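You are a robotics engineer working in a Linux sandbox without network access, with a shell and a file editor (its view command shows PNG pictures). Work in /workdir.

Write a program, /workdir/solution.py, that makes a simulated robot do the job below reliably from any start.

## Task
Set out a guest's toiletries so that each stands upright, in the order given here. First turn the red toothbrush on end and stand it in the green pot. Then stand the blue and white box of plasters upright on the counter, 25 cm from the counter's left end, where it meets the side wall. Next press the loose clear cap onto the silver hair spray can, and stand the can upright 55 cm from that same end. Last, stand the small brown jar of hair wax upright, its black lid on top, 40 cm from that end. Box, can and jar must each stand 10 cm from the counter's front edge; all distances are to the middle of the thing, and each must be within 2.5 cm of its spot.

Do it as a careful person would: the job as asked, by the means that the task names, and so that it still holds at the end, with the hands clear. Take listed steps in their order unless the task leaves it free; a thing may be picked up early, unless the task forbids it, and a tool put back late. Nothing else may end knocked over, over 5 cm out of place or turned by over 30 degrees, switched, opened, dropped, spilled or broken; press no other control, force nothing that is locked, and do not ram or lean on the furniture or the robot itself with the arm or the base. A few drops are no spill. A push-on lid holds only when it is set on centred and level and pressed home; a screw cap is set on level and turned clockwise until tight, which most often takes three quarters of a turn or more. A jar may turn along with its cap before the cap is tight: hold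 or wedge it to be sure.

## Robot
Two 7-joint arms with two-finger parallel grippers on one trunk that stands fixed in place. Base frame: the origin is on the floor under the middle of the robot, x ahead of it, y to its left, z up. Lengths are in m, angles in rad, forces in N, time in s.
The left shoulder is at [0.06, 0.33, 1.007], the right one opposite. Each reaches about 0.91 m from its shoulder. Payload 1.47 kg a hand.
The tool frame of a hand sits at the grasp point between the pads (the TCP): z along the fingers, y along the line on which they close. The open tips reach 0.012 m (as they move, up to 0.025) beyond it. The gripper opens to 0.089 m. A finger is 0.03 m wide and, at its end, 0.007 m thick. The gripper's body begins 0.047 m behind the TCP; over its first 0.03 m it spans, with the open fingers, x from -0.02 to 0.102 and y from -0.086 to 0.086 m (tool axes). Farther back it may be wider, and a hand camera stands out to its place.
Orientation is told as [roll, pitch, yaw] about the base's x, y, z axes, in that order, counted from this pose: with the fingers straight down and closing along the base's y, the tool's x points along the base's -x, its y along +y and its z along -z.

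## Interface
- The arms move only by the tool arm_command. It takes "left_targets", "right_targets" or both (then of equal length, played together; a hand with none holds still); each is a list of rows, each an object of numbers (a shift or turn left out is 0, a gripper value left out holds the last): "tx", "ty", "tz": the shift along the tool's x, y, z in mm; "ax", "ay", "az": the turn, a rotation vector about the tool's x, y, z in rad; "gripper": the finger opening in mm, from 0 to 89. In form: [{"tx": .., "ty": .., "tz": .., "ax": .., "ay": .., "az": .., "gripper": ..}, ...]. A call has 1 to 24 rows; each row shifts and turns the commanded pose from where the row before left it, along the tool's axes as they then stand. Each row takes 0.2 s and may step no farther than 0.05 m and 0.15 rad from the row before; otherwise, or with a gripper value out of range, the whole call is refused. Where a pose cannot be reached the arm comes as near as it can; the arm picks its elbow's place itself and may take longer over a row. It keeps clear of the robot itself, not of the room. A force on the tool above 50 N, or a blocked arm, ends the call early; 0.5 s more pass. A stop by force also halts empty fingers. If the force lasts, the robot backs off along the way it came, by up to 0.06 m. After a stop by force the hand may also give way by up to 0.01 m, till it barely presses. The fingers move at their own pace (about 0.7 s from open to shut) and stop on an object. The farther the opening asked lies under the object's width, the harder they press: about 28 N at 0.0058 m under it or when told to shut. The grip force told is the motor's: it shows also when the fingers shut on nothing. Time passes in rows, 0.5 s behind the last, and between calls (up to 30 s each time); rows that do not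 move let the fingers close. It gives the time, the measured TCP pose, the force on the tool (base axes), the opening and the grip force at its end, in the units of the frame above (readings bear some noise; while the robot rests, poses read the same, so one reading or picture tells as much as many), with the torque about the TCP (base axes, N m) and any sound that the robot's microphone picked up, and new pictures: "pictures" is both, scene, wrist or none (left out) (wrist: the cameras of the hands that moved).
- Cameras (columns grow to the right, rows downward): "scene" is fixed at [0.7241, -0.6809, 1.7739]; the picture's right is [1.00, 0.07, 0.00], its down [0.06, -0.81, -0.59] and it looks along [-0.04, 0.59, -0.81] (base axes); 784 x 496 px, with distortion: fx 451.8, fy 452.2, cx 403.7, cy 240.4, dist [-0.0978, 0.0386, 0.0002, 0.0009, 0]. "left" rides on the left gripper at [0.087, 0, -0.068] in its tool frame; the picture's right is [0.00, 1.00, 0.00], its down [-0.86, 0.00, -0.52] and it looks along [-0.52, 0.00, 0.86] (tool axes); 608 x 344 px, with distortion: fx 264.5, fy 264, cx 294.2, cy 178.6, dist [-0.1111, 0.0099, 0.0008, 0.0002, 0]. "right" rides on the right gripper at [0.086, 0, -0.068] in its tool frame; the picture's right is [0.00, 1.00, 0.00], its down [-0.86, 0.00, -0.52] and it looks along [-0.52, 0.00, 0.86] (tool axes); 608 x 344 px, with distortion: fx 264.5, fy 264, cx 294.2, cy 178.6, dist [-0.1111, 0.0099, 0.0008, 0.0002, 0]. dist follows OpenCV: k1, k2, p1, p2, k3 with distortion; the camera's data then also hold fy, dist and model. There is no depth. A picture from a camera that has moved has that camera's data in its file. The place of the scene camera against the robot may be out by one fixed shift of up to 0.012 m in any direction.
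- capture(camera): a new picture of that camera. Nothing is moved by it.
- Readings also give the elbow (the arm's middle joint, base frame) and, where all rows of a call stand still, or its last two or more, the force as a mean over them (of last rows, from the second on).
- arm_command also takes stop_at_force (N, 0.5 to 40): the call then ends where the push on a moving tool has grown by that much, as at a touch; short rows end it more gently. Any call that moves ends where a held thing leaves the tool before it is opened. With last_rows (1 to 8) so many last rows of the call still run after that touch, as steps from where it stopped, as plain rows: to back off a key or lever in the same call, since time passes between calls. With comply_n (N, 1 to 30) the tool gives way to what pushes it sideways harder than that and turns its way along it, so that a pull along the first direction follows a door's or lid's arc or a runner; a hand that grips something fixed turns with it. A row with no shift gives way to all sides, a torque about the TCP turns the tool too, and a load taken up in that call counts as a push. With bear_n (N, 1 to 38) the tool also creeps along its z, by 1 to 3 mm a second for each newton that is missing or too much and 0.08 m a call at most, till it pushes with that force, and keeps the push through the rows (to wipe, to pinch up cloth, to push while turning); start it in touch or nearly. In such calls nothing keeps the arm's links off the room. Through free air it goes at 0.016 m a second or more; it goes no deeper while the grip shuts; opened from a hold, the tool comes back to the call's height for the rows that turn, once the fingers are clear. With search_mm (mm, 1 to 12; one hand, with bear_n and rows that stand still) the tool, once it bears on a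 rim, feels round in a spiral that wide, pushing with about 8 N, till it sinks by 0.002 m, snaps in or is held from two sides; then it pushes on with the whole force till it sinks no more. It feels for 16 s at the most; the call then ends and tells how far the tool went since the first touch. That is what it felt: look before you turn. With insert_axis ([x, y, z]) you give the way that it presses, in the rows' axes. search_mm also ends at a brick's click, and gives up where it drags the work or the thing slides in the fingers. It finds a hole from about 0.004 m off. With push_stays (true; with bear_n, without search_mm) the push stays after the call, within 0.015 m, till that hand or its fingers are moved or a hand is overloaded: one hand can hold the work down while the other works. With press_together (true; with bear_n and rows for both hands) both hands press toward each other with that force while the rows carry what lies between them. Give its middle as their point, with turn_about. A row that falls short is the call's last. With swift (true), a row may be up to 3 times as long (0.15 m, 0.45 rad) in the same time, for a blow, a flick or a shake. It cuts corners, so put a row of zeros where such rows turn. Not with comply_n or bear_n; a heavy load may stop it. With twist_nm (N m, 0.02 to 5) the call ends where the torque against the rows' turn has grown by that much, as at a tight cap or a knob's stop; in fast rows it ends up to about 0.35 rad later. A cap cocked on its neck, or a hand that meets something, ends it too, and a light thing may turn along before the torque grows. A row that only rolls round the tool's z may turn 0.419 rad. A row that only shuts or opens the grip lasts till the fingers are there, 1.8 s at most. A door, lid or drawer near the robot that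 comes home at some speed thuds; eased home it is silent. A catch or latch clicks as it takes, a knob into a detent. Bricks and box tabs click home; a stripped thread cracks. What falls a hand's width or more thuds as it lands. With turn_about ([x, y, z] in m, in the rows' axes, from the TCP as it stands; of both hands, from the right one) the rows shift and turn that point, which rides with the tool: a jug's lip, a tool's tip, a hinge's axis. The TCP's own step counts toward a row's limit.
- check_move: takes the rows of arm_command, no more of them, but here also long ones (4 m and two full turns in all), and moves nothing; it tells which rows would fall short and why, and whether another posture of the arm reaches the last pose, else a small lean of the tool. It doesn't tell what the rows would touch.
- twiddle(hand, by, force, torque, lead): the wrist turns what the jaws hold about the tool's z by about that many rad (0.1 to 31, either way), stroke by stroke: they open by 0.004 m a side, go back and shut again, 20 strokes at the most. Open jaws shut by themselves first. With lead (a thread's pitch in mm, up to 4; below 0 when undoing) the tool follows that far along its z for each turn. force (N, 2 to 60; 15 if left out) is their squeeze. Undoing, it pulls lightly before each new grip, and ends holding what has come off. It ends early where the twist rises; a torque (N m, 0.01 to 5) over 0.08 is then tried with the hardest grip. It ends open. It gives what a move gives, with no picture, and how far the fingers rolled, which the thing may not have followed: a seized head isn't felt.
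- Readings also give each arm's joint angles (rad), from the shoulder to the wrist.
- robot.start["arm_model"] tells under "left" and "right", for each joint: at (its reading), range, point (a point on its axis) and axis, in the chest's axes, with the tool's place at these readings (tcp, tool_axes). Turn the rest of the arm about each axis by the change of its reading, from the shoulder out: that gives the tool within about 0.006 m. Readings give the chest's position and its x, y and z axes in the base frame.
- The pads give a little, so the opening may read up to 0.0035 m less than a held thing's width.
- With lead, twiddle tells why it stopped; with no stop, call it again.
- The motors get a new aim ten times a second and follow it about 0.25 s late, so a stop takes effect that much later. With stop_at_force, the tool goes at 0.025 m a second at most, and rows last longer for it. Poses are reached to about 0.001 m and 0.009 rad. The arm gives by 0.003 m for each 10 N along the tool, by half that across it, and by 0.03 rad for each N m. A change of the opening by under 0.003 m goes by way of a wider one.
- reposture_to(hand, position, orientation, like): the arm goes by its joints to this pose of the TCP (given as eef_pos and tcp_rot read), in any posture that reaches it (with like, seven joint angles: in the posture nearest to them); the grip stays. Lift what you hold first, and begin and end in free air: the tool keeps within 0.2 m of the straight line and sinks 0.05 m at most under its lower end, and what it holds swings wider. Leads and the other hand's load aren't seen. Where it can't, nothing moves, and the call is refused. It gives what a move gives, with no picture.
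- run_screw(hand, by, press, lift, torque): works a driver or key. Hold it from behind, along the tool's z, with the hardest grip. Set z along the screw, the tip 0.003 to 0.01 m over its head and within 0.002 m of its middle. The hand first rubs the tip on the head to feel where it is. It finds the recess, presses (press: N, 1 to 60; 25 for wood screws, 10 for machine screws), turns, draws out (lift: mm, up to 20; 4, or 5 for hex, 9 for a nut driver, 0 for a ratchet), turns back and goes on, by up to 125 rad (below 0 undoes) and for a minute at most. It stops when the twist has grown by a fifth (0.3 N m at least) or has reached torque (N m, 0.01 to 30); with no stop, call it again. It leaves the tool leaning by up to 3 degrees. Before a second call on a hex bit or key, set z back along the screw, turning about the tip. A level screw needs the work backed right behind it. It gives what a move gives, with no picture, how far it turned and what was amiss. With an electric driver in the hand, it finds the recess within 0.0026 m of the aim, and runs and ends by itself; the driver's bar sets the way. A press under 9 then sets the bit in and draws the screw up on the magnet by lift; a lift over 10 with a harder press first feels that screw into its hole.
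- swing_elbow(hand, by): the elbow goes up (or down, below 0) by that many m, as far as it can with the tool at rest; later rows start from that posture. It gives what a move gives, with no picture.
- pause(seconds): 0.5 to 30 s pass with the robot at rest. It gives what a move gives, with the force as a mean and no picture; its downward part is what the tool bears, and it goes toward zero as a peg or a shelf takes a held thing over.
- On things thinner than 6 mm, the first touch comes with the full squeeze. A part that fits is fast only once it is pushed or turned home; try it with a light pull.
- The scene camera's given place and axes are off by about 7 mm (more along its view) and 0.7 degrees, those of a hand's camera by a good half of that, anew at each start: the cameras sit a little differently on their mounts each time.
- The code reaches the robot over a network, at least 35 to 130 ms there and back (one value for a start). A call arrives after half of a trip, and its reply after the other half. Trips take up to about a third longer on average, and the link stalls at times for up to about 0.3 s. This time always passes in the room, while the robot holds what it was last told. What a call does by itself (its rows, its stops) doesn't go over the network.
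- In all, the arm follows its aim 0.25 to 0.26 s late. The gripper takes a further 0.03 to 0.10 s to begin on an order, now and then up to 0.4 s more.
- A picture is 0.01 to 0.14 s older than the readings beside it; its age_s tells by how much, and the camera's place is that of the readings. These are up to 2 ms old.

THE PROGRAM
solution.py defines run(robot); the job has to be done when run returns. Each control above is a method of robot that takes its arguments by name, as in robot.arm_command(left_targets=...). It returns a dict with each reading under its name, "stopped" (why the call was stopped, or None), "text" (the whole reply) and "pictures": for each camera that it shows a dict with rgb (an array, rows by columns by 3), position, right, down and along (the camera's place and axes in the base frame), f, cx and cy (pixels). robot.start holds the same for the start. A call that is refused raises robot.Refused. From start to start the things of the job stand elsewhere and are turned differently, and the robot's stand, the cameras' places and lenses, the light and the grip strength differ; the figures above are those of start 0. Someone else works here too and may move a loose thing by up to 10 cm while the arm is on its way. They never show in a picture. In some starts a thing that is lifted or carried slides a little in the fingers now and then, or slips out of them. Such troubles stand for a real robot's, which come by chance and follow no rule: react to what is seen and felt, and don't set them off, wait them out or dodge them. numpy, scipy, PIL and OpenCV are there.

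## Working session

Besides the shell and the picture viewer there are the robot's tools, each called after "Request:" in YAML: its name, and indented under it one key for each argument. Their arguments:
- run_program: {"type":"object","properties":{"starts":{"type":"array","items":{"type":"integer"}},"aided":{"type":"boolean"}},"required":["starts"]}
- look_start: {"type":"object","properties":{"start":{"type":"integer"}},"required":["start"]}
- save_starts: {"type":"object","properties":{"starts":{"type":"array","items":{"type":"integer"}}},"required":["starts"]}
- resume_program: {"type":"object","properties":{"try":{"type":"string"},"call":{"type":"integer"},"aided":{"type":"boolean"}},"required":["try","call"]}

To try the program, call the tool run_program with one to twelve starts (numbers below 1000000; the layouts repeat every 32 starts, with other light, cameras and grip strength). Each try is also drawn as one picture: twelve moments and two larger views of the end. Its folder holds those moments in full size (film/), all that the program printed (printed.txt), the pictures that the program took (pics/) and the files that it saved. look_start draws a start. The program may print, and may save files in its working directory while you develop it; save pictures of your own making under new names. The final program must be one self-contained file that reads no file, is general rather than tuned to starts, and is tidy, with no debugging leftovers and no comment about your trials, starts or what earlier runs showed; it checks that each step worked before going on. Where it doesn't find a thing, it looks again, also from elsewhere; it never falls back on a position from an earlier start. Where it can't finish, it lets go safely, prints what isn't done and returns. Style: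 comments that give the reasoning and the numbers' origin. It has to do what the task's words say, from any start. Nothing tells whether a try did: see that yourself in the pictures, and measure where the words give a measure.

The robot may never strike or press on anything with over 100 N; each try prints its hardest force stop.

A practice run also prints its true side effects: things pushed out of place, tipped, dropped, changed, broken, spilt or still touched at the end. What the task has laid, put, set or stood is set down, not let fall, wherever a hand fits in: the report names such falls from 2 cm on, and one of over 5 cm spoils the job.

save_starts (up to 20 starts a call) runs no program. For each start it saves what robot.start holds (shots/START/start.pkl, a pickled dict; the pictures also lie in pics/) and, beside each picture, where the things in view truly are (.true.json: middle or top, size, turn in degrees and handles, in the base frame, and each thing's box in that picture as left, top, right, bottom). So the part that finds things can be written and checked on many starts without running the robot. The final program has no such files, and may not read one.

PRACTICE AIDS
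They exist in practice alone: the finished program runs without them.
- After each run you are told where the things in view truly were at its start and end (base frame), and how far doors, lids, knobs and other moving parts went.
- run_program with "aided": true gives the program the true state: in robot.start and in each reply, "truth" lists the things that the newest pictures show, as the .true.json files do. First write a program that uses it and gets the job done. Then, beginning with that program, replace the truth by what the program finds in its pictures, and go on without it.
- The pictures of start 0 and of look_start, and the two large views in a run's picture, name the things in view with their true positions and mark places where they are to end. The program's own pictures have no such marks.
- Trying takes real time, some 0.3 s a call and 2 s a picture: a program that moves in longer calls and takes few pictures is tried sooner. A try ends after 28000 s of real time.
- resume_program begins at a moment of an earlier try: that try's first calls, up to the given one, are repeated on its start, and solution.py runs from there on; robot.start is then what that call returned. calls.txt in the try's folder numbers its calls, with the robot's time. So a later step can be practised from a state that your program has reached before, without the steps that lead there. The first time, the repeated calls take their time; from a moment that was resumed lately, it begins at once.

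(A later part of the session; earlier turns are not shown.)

```bash
cd /workdir/dev; cat parts/40_view.py parts/41_shapes.py
```

```text
# ---------------------------------------------------------------------------
# Pictures: edges and colours, and each camera's true place on its hand
# ---------------------------------------------------------------------------

CANVAS = (760, 420)     # holds a hand camera's picture once its distortion is taken out
EDGE_FLOOR = 10.0       # an edge counts half where its slope, squared, is so many times the grain's


def blurred(image, sigma):
    return cv2.GaussianBlur(image, (0, 0), sigma)


def edge_field(level, tints):
    """Per pixel, the direction of the edge there as (cos, sin) of twice its normal's angle.
    The length is near 1 on the ridge of any edge well above the grain, faint or strong, so
    the clear cap counts as much as the black lid. Soft shadows are filtered out."""
    # Tints are grainier than the level of brightness and get more blur.
    sharp = np.dstack([blurred(level, 1.0) - blurred(level, 3.5), blurred(tints, 1.6) - blurred(tints, 6.0)])
    gx, gy = cv2.Sobel(sharp, -1, 1, 0), cv2.Sobel(sharp, -1, 0, 1)
    grain = np.median(np.hypot(gx[90:-130:3, 150:-150:3], gy[90:-130:3, 150:-150:3]), axis=(0, 1)) + 1e-4
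    gx, gy = gx / grain, gy / grain
    xx, yy, xy = (blurred(cv2.transform(product_, np.ones((1, 3))), 0.7) for product_ in (gx * gx, gy * gy, gx * gy))
    return np.dstack([xx - yy, 2 * xy]) / (cv2.dilate(xx + yy, np.ones((9, 9))) + EDGE_FLOOR)[..., None]


def sample(image, pixels):
    """Values of an image at pixels (..., 2), interpolated; zero outside."""
    flat = np.clip(pixels, -9, 9999).astype(np.float32).reshape(-1, 2)
    rows = np.zeros((len(flat) // 1024 + 1, 1024, 2), np.float32)     # remap takes only so many columns
    rows.reshape(-1, 2)[:len(flat)] = flat
    values = cv2.remap(image, rows, None, cv2.INTER_LINEAR)
    return values.reshape((-1,) + image.shape[2:])[:len(flat)].reshape(pixels.shape[:-1] + image.shape[2:])


def edge_support(field, begin, end):
    """How well the field's edges run along short pieces of line given in pixels (1 at best)."""
    dx, dy = np.moveaxis(end - begin, -1, 0)
    values = sample(field, (begin + end) / 2)
    return (values[..., 0] * (dy * dy - dx * dx) - values[..., 1] * 2 * dx * dy) / (dx * dx + dy * dy + 1e-9)


def climb(score, start, steps, rounds):
    """Maximise a score of many parameter sets at once, by a pattern search that halves its steps."""
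    pattern = np.array(list(product((0, -1, 1), repeat=len(steps)))) * steps
    best = np.array(start, float)
    for _ in range(rounds):
        for _ in range(6):
            choice = np.argmax(score(best + pattern))
            best = best + pattern[choice]
            if choice == 0:
                break
        pattern = pattern / 2
    return best


class View:
    """A hand camera's picture, undistorted, with the camera's place and the hand's."""

    def __init__(self, picture, tool, gap, mount=None):
        self.tool, self.gap, self.focal = tool, gap, float(picture["f"])
        self.position, self.axes = picture["position"], np.array([picture[k] for k in ("right", "down", "along")]).T
        if mount is not None:
            self.position, self.axes = self.remounted(mount)
        lens = np.array([[picture["f"], 0, picture["cx"]], [0, picture["fy"], picture["cy"]], [0, 0, 1]])
        ideal = np.array([[self.focal, 0, CANVAS[0] / 2], [0, self.focal, CANVAS[1] / 2], [0, 0, 1]])
        u, v = cv2.initUndistortRectifyMap(lens, np.array(picture["dist"]), None, ideal, CANVAS, cv2.CV_32FC1)
        height, width = picture["rgb"].shape[:2]
        inside = (u > 2) & (u < width - 3) & (v > 2) & (v < height - 3)
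        rgb = cv2.remap(picture["rgb"].astype(np.float32), u, v, cv2.INTER_CUBIC, borderMode=cv2.BORDER_REFLECT)
        # The counter is the largest pale surface in view: its colour is taken as grey of level 1.
        pixels = rgb[inside][::7]
        pale = pixels[pixels.sum(1) > np.percentile(pixels.sum(1), 45)]
        self.rgb = np.maximum(rgb, 0) / np.median(pale, axis=0)
        red, green, blue = np.moveaxis(self.rgb, -1, 0)
        self.level = (red + green + blue) / 3
        tints = np.dstack([red - green, (red + green) / 2 - blue])
        self.edges = edge_field(self.level, tints) * inside[..., None]
        level = blurred(self.level, 1.0)[..., None]
        self.colours = np.dstack([level, blurred(tints, 1.0) / (level + 0.05)])
        self.shown = inside.astype(np.float32)
        for side in (-1, 1):
            # Each finger hides a block, and its knuckle a wider one behind it.
            for thickness, front, back in ((0.010, 0.001, 0.045), (0.024, 0.042, 0.060)):
                corners = lattice((-0.016, 0.016), side * (gap / 2 + np.array([0, thickness])),
                                  tip_reach(gap) - np.array([front, back]))
                hull = cv2.convexHull(self.project(tool[0] + corners @ tool[1].T).astype(np.int32))
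                cv2.fillConvexPoly(self.shown, hull, 0)
        self.shown = cv2.erode(self.shown, np.ones((5, 5)))
        self.made = {}

    def hide(self, centres, radii):
        """Leave out what these balls cover."""
        depths = (centres - self.position) @ self.axes[:, 2]
        for pixel, radius, depth in zip(self.project(centres), radii, depths):
            if depth > 0.05:
                cv2.circle(self.shown, tuple(pixel.astype(int).tolist()), int(radius / depth * self.focal), 0, -1)

    def field(self, blur):
        if blur not in self.made:
            self.made[blur] = blurred(self.edges, blur)
        return self.made[blur]

    def colour(self, name):
        """Per pixel: whether it shows the colour, and whether it shows the room at all."""
        if name not in self.made:
            hits = np.any([cv2.inRange(self.colours, *span) for span in COLOURS[name]], axis=0).astype(np.float32)
            if name == "blue":
                hits = cv2.dilate(hits, np.ones((7, 7)))     # much of the blue is thin print
            self.made[name] = np.dstack([hits * self.shown, self.shown])
        return self.made[name]

    def remounted(self, mounts):
        """The camera's position and axes for mounts (..., 4): its place in the tool frame and
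        a turn about the line of sight to the TCP."""
        position, axes = self.tool
        spin = Rotation.from_rotvec(mounts[..., 3:] * unit(position - self.position)).as_matrix()
        return position + mounts[..., :3] @ axes.T, spin @ self.axes

    def pixels(self, local):
        """Pixels of points (..., 3) in the camera's frame; those behind it land outside the picture."""
        return local[..., :2] / np.maximum(local[..., 2:], 1e-4) * self.focal + np.float32(CANVAS) / 2

    def project(self, points):
        return self.pixels((points - self.position) @ self.axes)


def calibrated(view):
    """The camera's mount, from the outline of the open fingers against a pale ground.
    The given place is off by some 4 mm, which is too much for setting on the cap."""
    inner, pieces = view.gap / 2, []
    # The outline's straight edges in the tool frame, measured in the hand cameras' pictures:
    # the finger's back in two steps, its end, the pad's end and the pad's far edge.
    for begin, end in (((0.016, inner + 0.0070, 0.010), (0.016, inner + 0.0070, -0.005)),
                       ((0.016, inner + 0.0081, -0.010), (0.016, inner + 0.0081, -0.026)),
                       ((0.016, inner + 0.002, 0.0091), (0.016, inner + 0.006, 0.0091)),
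                       ((0.013, inner, 0.0097), (-0.010, inner, 0.0097)),
                       ((-0.0135, inner, 0.008), (-0.0135, inner, -0.015))):
        for side in (-1, 1):
            pieces.append(np.linspace(begin, end, 9) * [1, side, 1])
    points = view.tool[0] + np.concatenate(pieces) @ view.tool[1].T
    # Only edges with a black side count.
    field = view.edges * (cv2.erode(view.level, np.ones((7, 7))) < 0.3)[..., None]

    def score(mounts, field):
        positions, axes = view.remounted(mounts)
        pixels = view.pixels((points - positions[:, None]) @ axes).reshape(len(mounts), len(pieces), -1, 2)
        return edge_support(field, pixels[:, :, :-1], pixels[:, :, 1:]).mean((1, 2))

    given = (view.position - view.tool[0]) @ view.tool[1]
    mounts = lattice(*(x + np.arange(-0.0135, 0.014, 0.0015) for x in given), [0.0])
    mount = mounts[np.argmax(score(mounts, blurred(field, 2.0)))]
    field = blurred(field, 1.0)
    mount = climb(lambda mounts: score(mounts, field), mount, [0.001, 0.001, 0.001, 0.008], 5)
    return mount, score(mount[None], field)[0]
# ---------------------------------------------------------------------------
# Finding things: their outlines and colours are tried at many places in the pictures
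# ---------------------------------------------------------------------------

GRID = 0.009        # spacing of the places tried: about five pixels from a hand's height
SWING = 0.22        # spacing of the turns tried
# Scores of a fit. A thing in plain view gets 0.25 to 0.5; a false fit seldom gets over 0.2.
SURE, LIKELY, GONE = 0.27, 0.19, 0.10


def outline(name, profile, sides=20, clear=False):
    """The edges of a thing that is round (or, with 4 sides, the box), from its profile of
    (height over its foot, radius). Each row holds an edge piece's two ends, the normals of
    the two faces that meet there, and whether it shows when none, one or both face the camera."""
    angles = (np.arange(sides) + 0.5) * 2 * np.pi / sides
    section = np.c_[np.cos(angles), np.sin(angles)]
    if sides == 4:
        section = np.sign(section) * HALF[name][:2]
    rings = np.array([np.c_[section * radius, np.full(sides, z - HALF[name][2])] for z, radius in profile])
    ahead = np.roll(rings, -1, 1)
    normals = unit(np.cross(ahead[1:] - rings[:-1], rings[1:] - ahead[:-1]))
    middles = (rings[1:] + rings[:-1] + ahead[1:] + ahead[:-1]) / 4
    rows = []
    for i, k in product(range(len(profile) - 1), range(sides)):
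        joins = [(rings[i + 1, k], (i, k - 1))] + ([(ahead[i, k], (i - 1, k))] if i else [])
        for end, other in joins:
            bend = normals[i, k] @ normals[other]
            bulges = normals[i, k] @ (middles[other] - middles[i, k]) < -1e-9
            sharp = bend < 0.8
            shows = (sharp and clear, bulges, sharp)
            ends = np.linspace(rings[i, k], end, int(np.linalg.norm(end - rings[i, k]) / 0.013) + 2)
            if any(shows):
                rows += [(a, b, normals[i, k], normals[other], shows) for a, b in zip(ends[:-1], ends[1:])]
    return np.array(rows, np.float32)


# The profiles were measured in the hand cameras' pictures. The can's dome ends in a collar and the button.
OUTLINES = {
    "pot": outline("pot", [(0, 0), (0, 0.036), (0.0995, 0.039), (0.0995, 0.035), (0.09, 0.035)]),
    "box": outline("box", [(0, 0), (0, 0.97), (0.1045, 0.97), (0.1045, 0)], sides=4),
    "jar": outline("jar", [(0, 0), (0.001, 0.026), (0.056, 0.026), (0.056, 0.0278), (0.0715, 0.0278), (0.0715, 0)]),
    "cap": outline("cap", [(0, 0), (0, 0.0256), (0.0593, 0.025), (0.0593, 0)], clear=True),
    "can": outline("can", [(0, 0), (0, 0.023), (0.165, 0.023), (0.175, 0.020), (0.184, 0.0135), (0.189, 0.0135),
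                           (0.189, 0.0076), (0.2035, 0.0076), (0.2035, 0)]),
    "capped can": outline("capped can", [(0, 0), (0, 0.023), (0.151, 0.023), (0.151, 0.0256), (0.2103, 0.025),
                                         (0.2103, 0)]),
    # Of the brush only the head's half, as that tells which way round it lies.
    "brush": outline("brush", [(0.075, 0.0067), (0.115, 0.0036), (0.148, 0.003), (0.16, 0.006), (0.188, 0.006)],
                     sides=12),
    "handle": outline("handle", [(0.027, 0.0068), (0.055, 0.0076), (0.075, 0.0067), (0.093, 0.0052)], sides=12),
}

# Colours as ranges of level, redness and yellowness, with the counter as (1, 0, 0).
COLOURS = {
    "red": [((0.1, 0.40, 0.1), (1.2, 2.0, 1.0))],
    # The pot's inside is too dark to look green.
    "green": [((0.05, -0.25, -0.07), (1.2, -0.045, 0.08)), ((0.04, -0.25, 0.03), (0.28, 0.03, 0.2))],
    "blue": [((0.2, -0.8, -1.5), (1.4, 0.0, -0.13))],
    "black": [((0.05, -0.02, -0.03), (0.6, 0.12, 0.10))],
    "silver": [((0.35, -0.045, -0.05), (1.15, 0.025, 0.05))],
    "white": [((0.7, -0.05, -0.07), (3.0, 0.03, 0.09))],
    "bright": [((1.12, -0.05, -0.07), (3.0, 0.03, 0.09))],
    "grey": [((0.1, -0.05, -0.07), (1.05, 0.03, 0.09))],
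    "clear": [((0.4, -0.025, 0.025), (1.7, 0.035, 0.11))],
}


def patch(name, colour, share, heights, radius, face=0):
    """Points within a thing, or on its front (1) or back (-1) face, spread over some heights,
    of which a share should show in a colour."""
    along = np.interp(np.linspace(0, len(heights) - 1, 12), range(len(heights)), heights) - HALF[name][2]
    around = np.arange(12) * 2.4       # the golden angle spreads them evenly
    points = np.c_[np.cos(around), np.sin(around), along] * [radius, min(radius, 0.6 * HALF[name][1]), 1]
    if face:
        points[:, 1] = face * HALF[name][1]
    return colour, share, points.astype(np.float32)


# The box has a blue field at the foot of its front, a bar code at the foot of its back and
# blue print on its top.
PATCHES = {
    "pot": [patch("pot", "green", 0.7, (0.01, 0.09), 0.028)],
    "box": [patch("box", "blue", 0.2, (0.005, 0.03, 0.104, 0.104), 0.022),
            patch("box", "white", 0.2, (0.02, 0.1), 0.03)],
    "box, face up": [patch("box", "blue", 0.9, (0.008, 0.04), 0.025, face=1),
                     patch("box", "white", 0.6, (0.08, 0.1), 0.025, face=1)],
    "box, face down": [patch("box", "bright", 0.9, (0.035, 0.06), 0.025, face=-1),
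                       patch("box", "grey", 0.7, (0.014, 0.024), 0.012, face=-1)],
    "jar": [patch("jar", "black", 0.8, (0.062, 0.07), 0.02)],
    "cap": [patch("cap", "clear", 0.75, (0.01, 0.055), 0.018)],
    "can": [patch("can", "silver", 0.7, (0.02, 0.16), 0.014),
            patch("can", "white", 0.5, (0.196, 0.203), 0.004)],
    "capped can": [patch("capped can", "silver", 0.6, (0.01, 0.11), 0.014),
                   patch("capped can", "clear", 0.25, (0.17, 0.21), 0.02)],
    "brush": [patch("brush", "red", 0.95, (0.03, 0.091), 0.001),
              patch("brush", "white", 0.5, (0.1, 0.14), 0.001)],
    "handle": [patch("handle", "red", 0.95, (0.029, 0.091), 0.001)],
}


def in_camera(view, centres, axes):
    return ((centres - view.position) @ view.axes).astype(np.float32), (view.axes.T @ axes).astype(np.float32)


def visible_edges(view, edges, centres, axes):
    """For a thing at many places: the place of each edge piece that shows, and its ends in pixels."""
    centres, axes = in_camera(view, centres, axes)
    eye = -(centres[:, None] @ axes)[:, 0]
    facing = sum((eye @ edges[:, k].T > (edges[:, 0] * edges[:, k]).sum(1)).astype(np.int8) for k in (2, 3))
    place, piece = np.nonzero(edges[np.arange(len(edges)), 4, facing])
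    ends = view.pixels(edges[piece, :2] @ transposed(axes[place]) + centres[place, None])
    return place, ends[:, 0], ends[:, 1]


def edge_score(views, name, centres, axes, blur):
    """The share of the outline that the pictures bear out, and the share of it in view."""
    support, seen, whole = np.zeros((3, len(centres)))
    for view in views:
        place, begin, end = visible_edges(view, OUTLINES[name], centres, axes)
        # Pieces seen end on have no direction and count less.
        weight = np.minimum(np.hypot(*(end - begin).T) / 5, 1)
        shown = weight * sample(view.shown, (begin + end) / 2)
        support += np.bincount(place, shown * edge_support(view.field(blur), begin, end), len(centres))
        seen += np.bincount(place, shown, len(centres))
        whole += np.bincount(place, weight, len(centres)) / len(views)
    # A scrap of outline proves little, so what is out of view counts half against it.
    return support / (np.maximum(seen, (seen + whole) / 2) + 1e-6), seen / (whole + 1e-6)


def colour_score(views, name, centres, axes):
    """1 where all of a thing's patches show their colours, down to 0. Its first patch has to be
    in view; any other that is not gives a half."""
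    score = np.ones(len(centres))
    local = [in_camera(view, centres, axes) for view in views]
    if name == "box" and abs(axes[0, 2, 1]) > 0.9:
        name = "box, face up" if axes[0, 2, 1] > 0 else "box, face down"
    for k, (colour, share, points) in enumerate(PATCHES[name]):
        hits, seen = sum(sample(view.colour(colour), view.pixels(points @ transposed(turned) + shifted[:, None])).sum(1)
                         for view, (shifted, turned) in zip(views, local)).T
        score *= np.minimum((hits / share + 0.5) / (seen + 1) if k else (hits / share + 0.2) / np.maximum(seen, 4), 1)
    return score


def search(views, name, placed, trials, steps, trust=0.0):
    """The best fit of a thing and its score. placed turns parameters into centres and axes;
    the trials are parameters on a lattice with the given steps. Its colours get at least trust."""
    def edges(trials, blur):
        return edge_score(views, name, *placed(trials), blur)[0]

    def colours(trials):
        return np.concatenate([np.maximum(colour_score(views, name, *placed(trials[k:k + 20000])), trust)
                               for k in range(0, len(trials), 20000)])

    def fine(trials):
        return edges(trials, 0.6) * colours(trials)

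    # Colour is cheap and thins the field; blurred edges thin it further.
    colour = colours(trials)
    kept = np.argsort(-colour)[:int(np.clip((colour > 0.6 * colour.max()).sum(), 50, 6000))]
    trials = trials[kept[np.argsort(-edges(trials[kept], 3.0) * colour[kept])[:60]]]
    trials = (trials[:, None] + lattice(*np.outer(steps, [-1 / 3, 0, 1 / 3]))).reshape(-1, len(steps))
    rough = edges(trials, 1.5) * colours(trials)
    fits = []
    for _ in range(3):
        start = trials[np.argmax(rough)]
        rough[np.all(np.abs(trials - start) <= steps, axis=1)] = -1
        fit = climb(fine, start, np.divide(steps, 8), 3)[None]
        fits.append((fine(fit)[0], fit))
    score, fit = max(fits, key=lambda entry: entry[0])
    centres, axes = placed(fit)
    return Thing(name, centres[0], axes[0]), score


def fit_on_counter(views, thing, places, swing=np.pi, trust=0.0):
    """Fit a thing, resting as it does, at one of the places and turned by up to swing either way."""
    def placed(trials):
        centres = np.c_[trials[:, :2], np.full(len(trials), thing.centre[2])]
        return centres, turn(2, trials[:, 2:].sum(1)) @ thing.axes

    if abs(thing.up[2]) > 0.9:
        if thing.name != "box":
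            return search(views, thing.name, placed, places, [GRID, GRID], trust)
        swing = min(swing, np.pi / 2)     # half a turn leaves its outline as it was
    yaws = np.arange(-round(swing / SWING), round(swing / SWING) + 1) * SWING
    trials = np.c_[np.repeat(places, len(yaws), 0), np.tile(yaws, len(places))]
    return search(views, thing.name, placed, trials, [GRID, GRID, SWING], trust)


def fit_in_hand(views, held, tool):
    """The held cap or brush as the pictures show it, in the tool frame. Between the pads it is
    most apt to slide along its own axis; the thin brush may also be knocked askew."""
    def placed(trials):
        """From the slide along its axis, the slide across it and the turn about the closing line."""
        spin = turn(1, trials[:, 2])
        centres = apply(spin, held.centre + trials[:, :2] @ [held.up, np.cross(held.up, [0, 1, 0])])
        return tool[0] + centres @ tool[1].T, tool[1] @ spin @ held.axes

    name = "handle" if held.name == "brush" else held.name
    centres, axes = placed(lattice(np.arange(-44, 45) * 0.0005, [0], [0]))
    scores = edge_score(views, name, centres, axes, 0.6)[0]
    if held.name == "brush":    # the cap's colour tells nothing, as the fingers show through it
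        scores *= colour_score(views, name, centres, axes)
    best = Thing(name, centres[np.argmax(scores)], axes[0]) if scores.max() > GONE else held.moved(*tool)
    if held.name == "brush":
        slides = np.arange(-5, 6) * 0.005
        trials = lattice(slides, slides, np.arange(-14, 15) * 0.1)
        askew, score = search(views, name, placed, trials, [0.005, 0.005, 0.1])
        if score > max(1.6 * scores.max(), SURE):
            # The far camera's error alone can put the foot 13 mm to the side; then only the slide is taken.
            was = held.moved(*tool)
            aside = np.linalg.norm(np.cross(was.up, askew.centre - askew.half[2] * askew.up - was.centre))
            best = askew if aside > 0.016 else was.moved((askew.centre - was.centre) @ was.up * was.up, np.eye(3))
    return replace(best.seen_from(*tool), name=held.name)


def fit_in_pot(views, pot):
    """Fit the brush in the pot, by where its foot stands and where it passes the rim."""
    def placed(trials):
        up = unit(np.c_[trials[:, 2:] - trials[:, :2], np.full(len(trials), 2 * HALF["pot"][2] - POT_FLOOR)])
        across = unit(np.cross(up, [1.0, 0, 0]))
        feet = np.c_[pot.centre[:2] + trials[:, :2], np.full(len(trials), COUNTER_Z + POT_FLOOR)]
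        return feet + HALF["brush"][2] * up, np.stack([across, np.cross(up, across), up], -1)

    trials = lattice(*[np.arange(-2, 3) * 0.013] * 2, *[np.arange(-5, 6) * 0.0065] * 2)
    inside = np.maximum(np.hypot(*trials[:, :2].T), np.hypot(*trials[:, 2:].T)) < 0.034
    brush, score = search(views, "brush", placed, trials[inside], [0.013, 0.013, 0.0065, 0.0065])
    return brush, 2 * score     # the pot hides half of it


def outline_is_there(view, thing):
    """Whether the outline alone fits within 4 mm of its place; colours fail where a thing is cut off."""
    centres = thing.centre + lattice(*np.outer([0.002, 0.002], range(-2, 3)), [0])
    return edge_score([view], thing.name, centres, np.tile(thing.axes, (len(centres), 1, 1)), 0.6)[0].max() > 0.13


def exposure(view, thing, others):
    """The share of a thing that is in the picture and not behind others."""
    points = thing.balls()[:, :3]
    rays = points.T[..., None] + (view.position - points).T[..., None] * np.linspace(0.04, 1, 25)
    free = np.ones(len(points), bool)
    for other in others:
        free &= other.distance(rays).min(-1) > 0
    return np.mean(free * sample(view.shown, view.project(points)))


def find_counter(views):
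    """The front edge is the line across the robot's front that has the pale top behind it and
    the darker floor or cupboard before it. The side wall's foot runs square to it from its end."""
    def along(measure, starts, directions, lengths, views=views):
        """The mean of a measure over what the pictures show of lines at the counter's height."""
        points = starts[:, None] + directions[:, None] * lengths[:, None]
        points = np.dstack([points, np.full(points.shape[:2], COUNTER_Z)])
        total, seen = 0, 0
        for view in views:
            values, shown = measure(view, points)
            total, seen = total + (shown * values).sum(1), seen + shown.sum(1)
        return total / (seen + len(lengths))

    def edges(view, points):
        pixels = view.project(points)
        return (edge_support(view.field(1.5), pixels[:, :-1], pixels[:, 1:]),
                sample(view.shown, (pixels[:, 1:] + pixels[:, :-1]) / 2))

    def contrast(view, points):
        """The top has a level of about 1; all that lies before it is darker by 0.3 or more."""
        pixels = np.array([view.project(points + [x, 0, 0]) for x in (0.02, -0.015, -0.04)])
        behind, *before = sample(view.level, pixels)
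        return (np.clip((behind - 0.6) / 0.25, 0, 1) * np.clip((behind - np.maximum(*before)) / 0.25, 0, 1),
                sample(view.shown, pixels).prod(0))

    def fronts(trials):
        return trials[:, :1] * [1, 0], turn(2, trials[:, 1])[:, :2, 1], np.linspace(-0.3, 0.4, 60)

    trials = lattice(np.arange(0.2, 0.6, 0.003), np.arange(-0.15, 0.151, 0.01))
    rough = trials[np.argmax(along(edges, *fronts(trials)) * along(contrast, *fronts(trials)))]
    # From in front, the lower edge of the top's face shows too, and would draw the line askew.
    above = [view for view in views if view.position[X] > rough[0] + 0.05] or views
    ahead, yaw = climb(lambda trials: along(edges, *fronts(trials), above), rough, [0.001, 0.004], 3)
    inward, leftward = turn(2, yaw)[:2, :2].T
    corners = [ahead, 0] + np.arange(0.25, 0.8, 0.001)[:, None] * leftward
    # The foremost 0.27 m of the top are bare of the sink, the cloth and other straight things.
    wall = along(edges, corners, inward[None], np.linspace(0.01, 0.27, 30))
    # The joints of the wall's tiles run the same way, but the front edge does not end at them.
    before, beyond = (along(contrast, corners, leftward[None], np.linspace(0, reach, 20)) for reach in (-0.2, 0.2))
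    wall *= np.clip((before - beyond) / 0.3, 0, 1)
    return Counter(corners[np.argmax(wall)], yaw), wall.max()
```

```bash
cd /workdir/dev; cat parts/50_world.py
```

```text
# ---------------------------------------------------------------------------
# What is where: kept up to date from the hands' cameras
# ---------------------------------------------------------------------------

MOVED_BY = 0.12     # someone may move a thing by 10 cm


class Trouble(Exception):
    """Something did not go as planned; the step is begun anew from what is seen now."""


class Stuck(Exception):
    """The job cannot be finished."""


def aimed(eyes, target):
    """Poses that put a hand's camera at each of the eyes and aim it at the target. The camera
    rides at [0.087, 0, -0.068] in the tool frame and looks back past the fingers by 0.54 rad."""
    x, y, z = (eyes - target).T
    poses = np.c_[eyes, np.arctan2(y, x), 0.54 - np.arctan2(np.hypot(x, y), z), 0 * z]
    poses[:, :3] -= apply(tool_axes(poses), [0.087, 0, -0.068])
    return poses


class World:
    def __init__(self, robot):
        self.robot = robot
        readings = dict(robot.start)
        self.hands = [Hand(robot, side, readings) for side in ("left", "right")]
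        self.counter = None
        self.things = {}        # all that rests on the counter, and the brush in the pot
        self.slant = {}         # from how far off and how flatly each was measured
        self.missing = set()    # not where they were last seen
        self.faint = set()      # once taken for gone though they had not moved
        self.surveyed = False   # from then on, a missing thing may have fallen any way up

    @property
    def potted(self):
        return "brush" in self.things and "brush" not in self.missing and self.things["brush"].up[2] > 0.5

    def other(self, hand):
        return self.hands[1 - self.hands.index(hand)]

    def scene(self, hand, without=(), **options):
        things = [thing for name, thing in self.things.items() if name not in without]
        return Scene(self.counter, things, self.other(hand), **options)

    def view(self, hand, picture=None):
        picture = picture or self.robot.capture(camera=hand.side)["pictures"][hand.side]
        if hand.mount is None and hand.gap > OPEN - 0.002:
            mount, score = calibrated(View(picture, hand.measured(), hand.gap))
            hand.mount = mount if score > 0.3 else None     # the whole outline gets about 0.5
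        view = View(picture, hand.measured(), hand.gap, hand.mount)
        view.hide(*self.other(hand).balls())
        return view

    def travel(self, hand, goals, cost):
        """Take an empty hand to one of the goals. False if it has no way to any."""
        ways = plan_travel(self.scene(hand), hand, goals, cost, hand.gap)
        arrived = bool(ways) and hand.move(ways[0][2][1:]) is None
        if hand.twisted and hand.pose[Z] > OVER_ALL + 0.05:     # that manoeuvre may dip by 0.05 m
            hand.straighten()
        return arrived

    def overhead(self, hand, y, from_edge=0.14):
        """Bring a hand's camera straight over the counter, about there, 0.45 m up."""
        shifts = lattice([0, -0.05, -0.1], [0, -0.06, 0.06], [0, 0.05], [0, -0.4, 0.4], [0], [0])
        goals = shifts + [self.counter.corner[0] + from_edge - 0.04, y, COUNTER_Z + 0.345, 0, 0.5, 0]
        return self.travel(hand, goals, np.abs(shifts) @ [20, 20, 20, 2, 0, 0])

    def stand_by(self, hand):
        """Take a hand out of the other's way, to where it watches the other's half of the counter."""
        left = hand.side == "left"
        eyes = lattice([0.32, 0.26, 0.2], [0.38, 0.32] if left else [-0.52, -0.58], [1.23, 1.29])
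        goals = aimed(eyes, np.r_[self.counter.place(0.13, 0.8 if left else 0.42), COUNTER_Z])
        if np.linalg.norm(goals[:, :3] - hand.pose[:3], axis=1).min() > 0.01:
            self.travel(hand, goals, 5 * np.linalg.norm(eyes - eyes[0], axis=1))

    def watch(self, hand, name):
        """Bring a free hand's camera to where it sees a thing past the other arm and the other things."""
        target = self.things[name].centre
        bearing, height, distance = lattice(HEADINGS, (0.5, 0.7, 0.9, 1.1), (0.45, 0.55, 0.38)).T
        rays = distance[:, None] * (turn(2, bearing) @ turn(1, -height))[:, :, 0]
        points = target + rays[:, None] * np.linspace(0.2, 1, 15)[:, None]
        centres, radii = self.other(hand).balls()
        room = (np.linalg.norm(points[..., None, :] - centres, axis=-1) - radii).min((1, 2))
        for thing in self.things.values():
            if thing.name != name:
                room = np.minimum(room, thing.distance(points.T).min(0))
        # From the other hand's side it also sees best how that one's load has slid.
        cost = 2 * np.abs(np.cos(bearing - self.other(hand).pose[HEADING]))
        cost += 20 * np.abs(distance - 0.47) + 200 * np.clip(0.05 - room, 0, None)
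        self.travel(hand, aimed(target + rays, target), cost)

    def free_places(self, name, places):
        """Those of the places that are on the counter and not within another thing."""
        points = np.c_[places, np.full(len(places), COUNTER_Z + 0.02)].T
        free = (self.counter.measure(points)[0] > 0) & (self.counter.room_distance(points) > 0.01)
        for other in self.things.values():
            if other.name not in (name, "brush") and other.name not in self.missing:
                free &= other.distance(points) > 0.003
        return places[free]

    def note(self, thing, views):
        """Take over a measured place, unless a better look has told the same more exactly."""
        name, old = thing.name, self.things.get(thing.name)
        # An error in a line of sight tells the more, the longer and the flatter that line is.
        rays = np.array([view.position - thing.centre for view in views])
        slant = np.min((rays ** 2).sum(1) / np.maximum(rays[:, Z], 0.05))
        self.missing.discard(name)
        moved = old is None or np.linalg.norm(thing.centre - old.centre) > 0.004 + 0.025 * slant
        if moved or slant < max(0.3, 1.1 * self.slant.get(name, np.inf)):
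            self.things[name], self.slant[name] = thing, slant
            if name == "pot" and self.potted:
                self.things["brush"] = self.things["brush"].moved(thing.centre - old.centre, np.eye(3))

    def shows(self, view, name):
        """The share of a thing that the view should show. The can shows through the clear cap."""
        thing = self.things[name]
        loads = [hand.held.moved(*hand.measured()) for hand in self.hands if hand.held]
        others = [other for other in [*self.things.values(), *loads]
                  if other.name != name and (name, other.name) != ("can", "cap")]
        return exposure(view, thing, others) * (np.linalg.norm(thing.centre - view.position) < 0.7)

    def track(self, view, expected=None):
        """Check each thing that the view should show, and the expected one if it shows part of it.
        Returns the names of those that are borne out."""
        seen = set()
        for name, thing in list(self.things.items()):
            shown = self.shows(view, name)
            if name == "brush" and thing.up[2] > 0.5 or shown < (0.3 if name == expected else 0.75):
                continue
            distance = np.linalg.norm(thing.centre - view.position)
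            # A fallen box may hide its colours, so in its known place a good outline has to do.
            trust = 0.65 * (name == "box" and not thing.upright)
            fit, score = fit_on_counter([view], thing, thing.centre[None, :2], 0, trust)
            if score < SURE or name == expected:
                # With outline and colours still about its old place, it has at most been nudged.
                there = outline_is_there(view, thing)
                steps = round((0.027 if there and score > GONE else MOVED_BY) / GRID)
                reach = np.arange(-steps, steps + 1) * GRID
                places = self.free_places(name, thing.centre[:2] + lattice(reach, reach))
                rival, better = fit_on_counter([view], thing, places)
                if better > max(SURE if there else LIKELY + 0.03, score + 0.07):
                    fit, score = rival, better
            if score > LIKELY:
                self.note(fit, [view])
                seen.add(name)
            elif name in self.faint:
                seen |= {name} if score > GONE else set()
            elif score < GONE and shown > 0.75 and 0.2 < distance < 0.5 and not outline_is_there(view, thing):
                self.missing.add(name)
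        return seen

    def look(self, hand, expected=None):
        """Look with both cameras and return the views, the working hand's first. If neither
        bears out the expected thing, the other hand goes where it has a better view."""
        other = self.other(hand)
        own, second = self.view(hand), self.view(other)
        seen = self.track(second) | self.track(own, expected)
        if expected and expected not in seen:
            self.watch(other, expected)
            second = self.view(other)
            if expected not in self.track(second, expected):
                self.missing.add(expected)
        return own, second

    def search_counter(self, views, name):
        """The best fit of a thing anywhere on the counter's front part, in the ways it may rest."""
        lying = resting(name, turn(1, np.pi / 2))
        ways = [(lying if name == "brush" else resting(name, np.eye(3)), 1.0)]
        places = self.counter.place(*lattice(np.arange(0, 0.42, GRID), np.arange(0.01, 1.2, GRID)).T)
        if self.surveyed and name not in ("brush", "pot"):
            # The outlines of these are much alike, so the likelier ones get the benefit of a doubt.
            ways += [(lying, 0.9)]
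            ways += [(resting(name, turn(0, lean)), 0.9) for lean in LYING if name == "box"]
            ways += [(resting(name, turn(1, np.pi)), 0.75)] if name == "jar" else []
        places = self.free_places(name, places)
        # So does a place near the last known one, over a chance likeness among the things at the back.
        far = np.zeros(len(places), bool)
        if name in self.things:
            far = np.linalg.norm(places - self.things[name].centre[:2], axis=1) > 0.2
        fits = [(*fit_on_counter(views, thing, some), weight * doubt) for thing, weight in ways
                for some, doubt in ((places[~far], 1.0), (places[far], 0.75)) if len(some)]
        if self.surveyed and name == "brush":
            fits.append((*fit_in_pot(views, self.things["pot"]), 1.0))
        return max(((thing, score * weight) for thing, score, weight in fits), key=lambda fit: fit[1])

    def join_cap(self, views):
        """If the can fits better with the cap on than without, the two are one thing from now on."""
        can = self.things["can"]
        (_, bare), (capped, score) = (fit_on_counter(views, resting(name, can.axes), can.centre[None, :2], 0)
                                      for name in ("can", "capped can"))
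        if score < max(bare, LIKELY):
            return False
        del self.things["can"], self.things["cap"]
        self.missing -= {"can", "cap"}
        self.note(capped, views)
        return True

    def find(self, views, names):
        """Search the views for these things. Returns whether none is missing any more."""
        for name in names:
            if name == "cap" and self.surveyed and self.join_cap(views):
                continue
            thing, score = self.search_counter(views, name)
            self.missing.add(name)
            if score > LIKELY:
                self.slant.pop(name, None)
                self.note(thing, views)
        return not self.missing

    def find_missing(self):
        """Look from one place after another, nearest first, until nothing is missing."""
        if not self.missing:
            return
        lost = [self.things[name] for name in self.missing if name in self.things]
        middle = np.mean([thing.centre[Y] for thing in lost]) if lost else 0.0
        measured = [thing for thing in lost if thing.name in self.slant]
        if "capped can" in self.missing:
            # A fall may have knocked the cap off.
            capped = self.things.pop("capped can")
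            self.things.update(can=replace(capped, name="can"), cap=replace(capped, name="cap"))
            self.missing ^= {"capped can", "can", "cap"}
        views = []
        for aside, from_edge in ((0.1, 0.14), (-0.1, 0.14), (0, 0.26), (0, 0.04), (0.3, 0.2), (-0.3, 0.2)):
            y = min(middle + aside, self.counter.corner[1] - 0.2)
            hand = self.hands[0 if y > -0.12 else 1]
            if abs(self.other(hand).pose[Y] - y) < 0.35:
                self.stand_by(self.other(hand))
            if self.overhead(hand, y, from_edge):
                views.append(self.view(hand))
                if len(views) > 1 and self.find(views[-2:], sorted(self.missing)):
                    self.faint |= {old.name for old in measured if old.name in self.things
                                   and np.linalg.norm(self.things[old.name].centre - old.centre) < 0.008}
                    return
        raise Stuck("cannot find the " + " and the ".join(sorted(self.missing)))

    def survey(self):
        """Find the counter and the things, from where the hands start and from three more places."""
        views = [self.view(hand, self.robot.start["pictures"][hand.side]) for hand in self.hands]
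        self.counter, _ = find_counter(views)
        left, right = self.hands
        for hand, y in ((right, -0.34), (left, 0.04), (left, 0.26)):
            if self.overhead(hand, y):
                views.append(self.view(hand))
        self.counter, score = find_counter(views)
        if score < GONE:
            raise Stuck("cannot find the counter's front edge and the side wall")
        self.find(views, ["pot", "jar", "box", "can", "cap", "brush"])
        self.find_missing()
        self.surveyed = True
```

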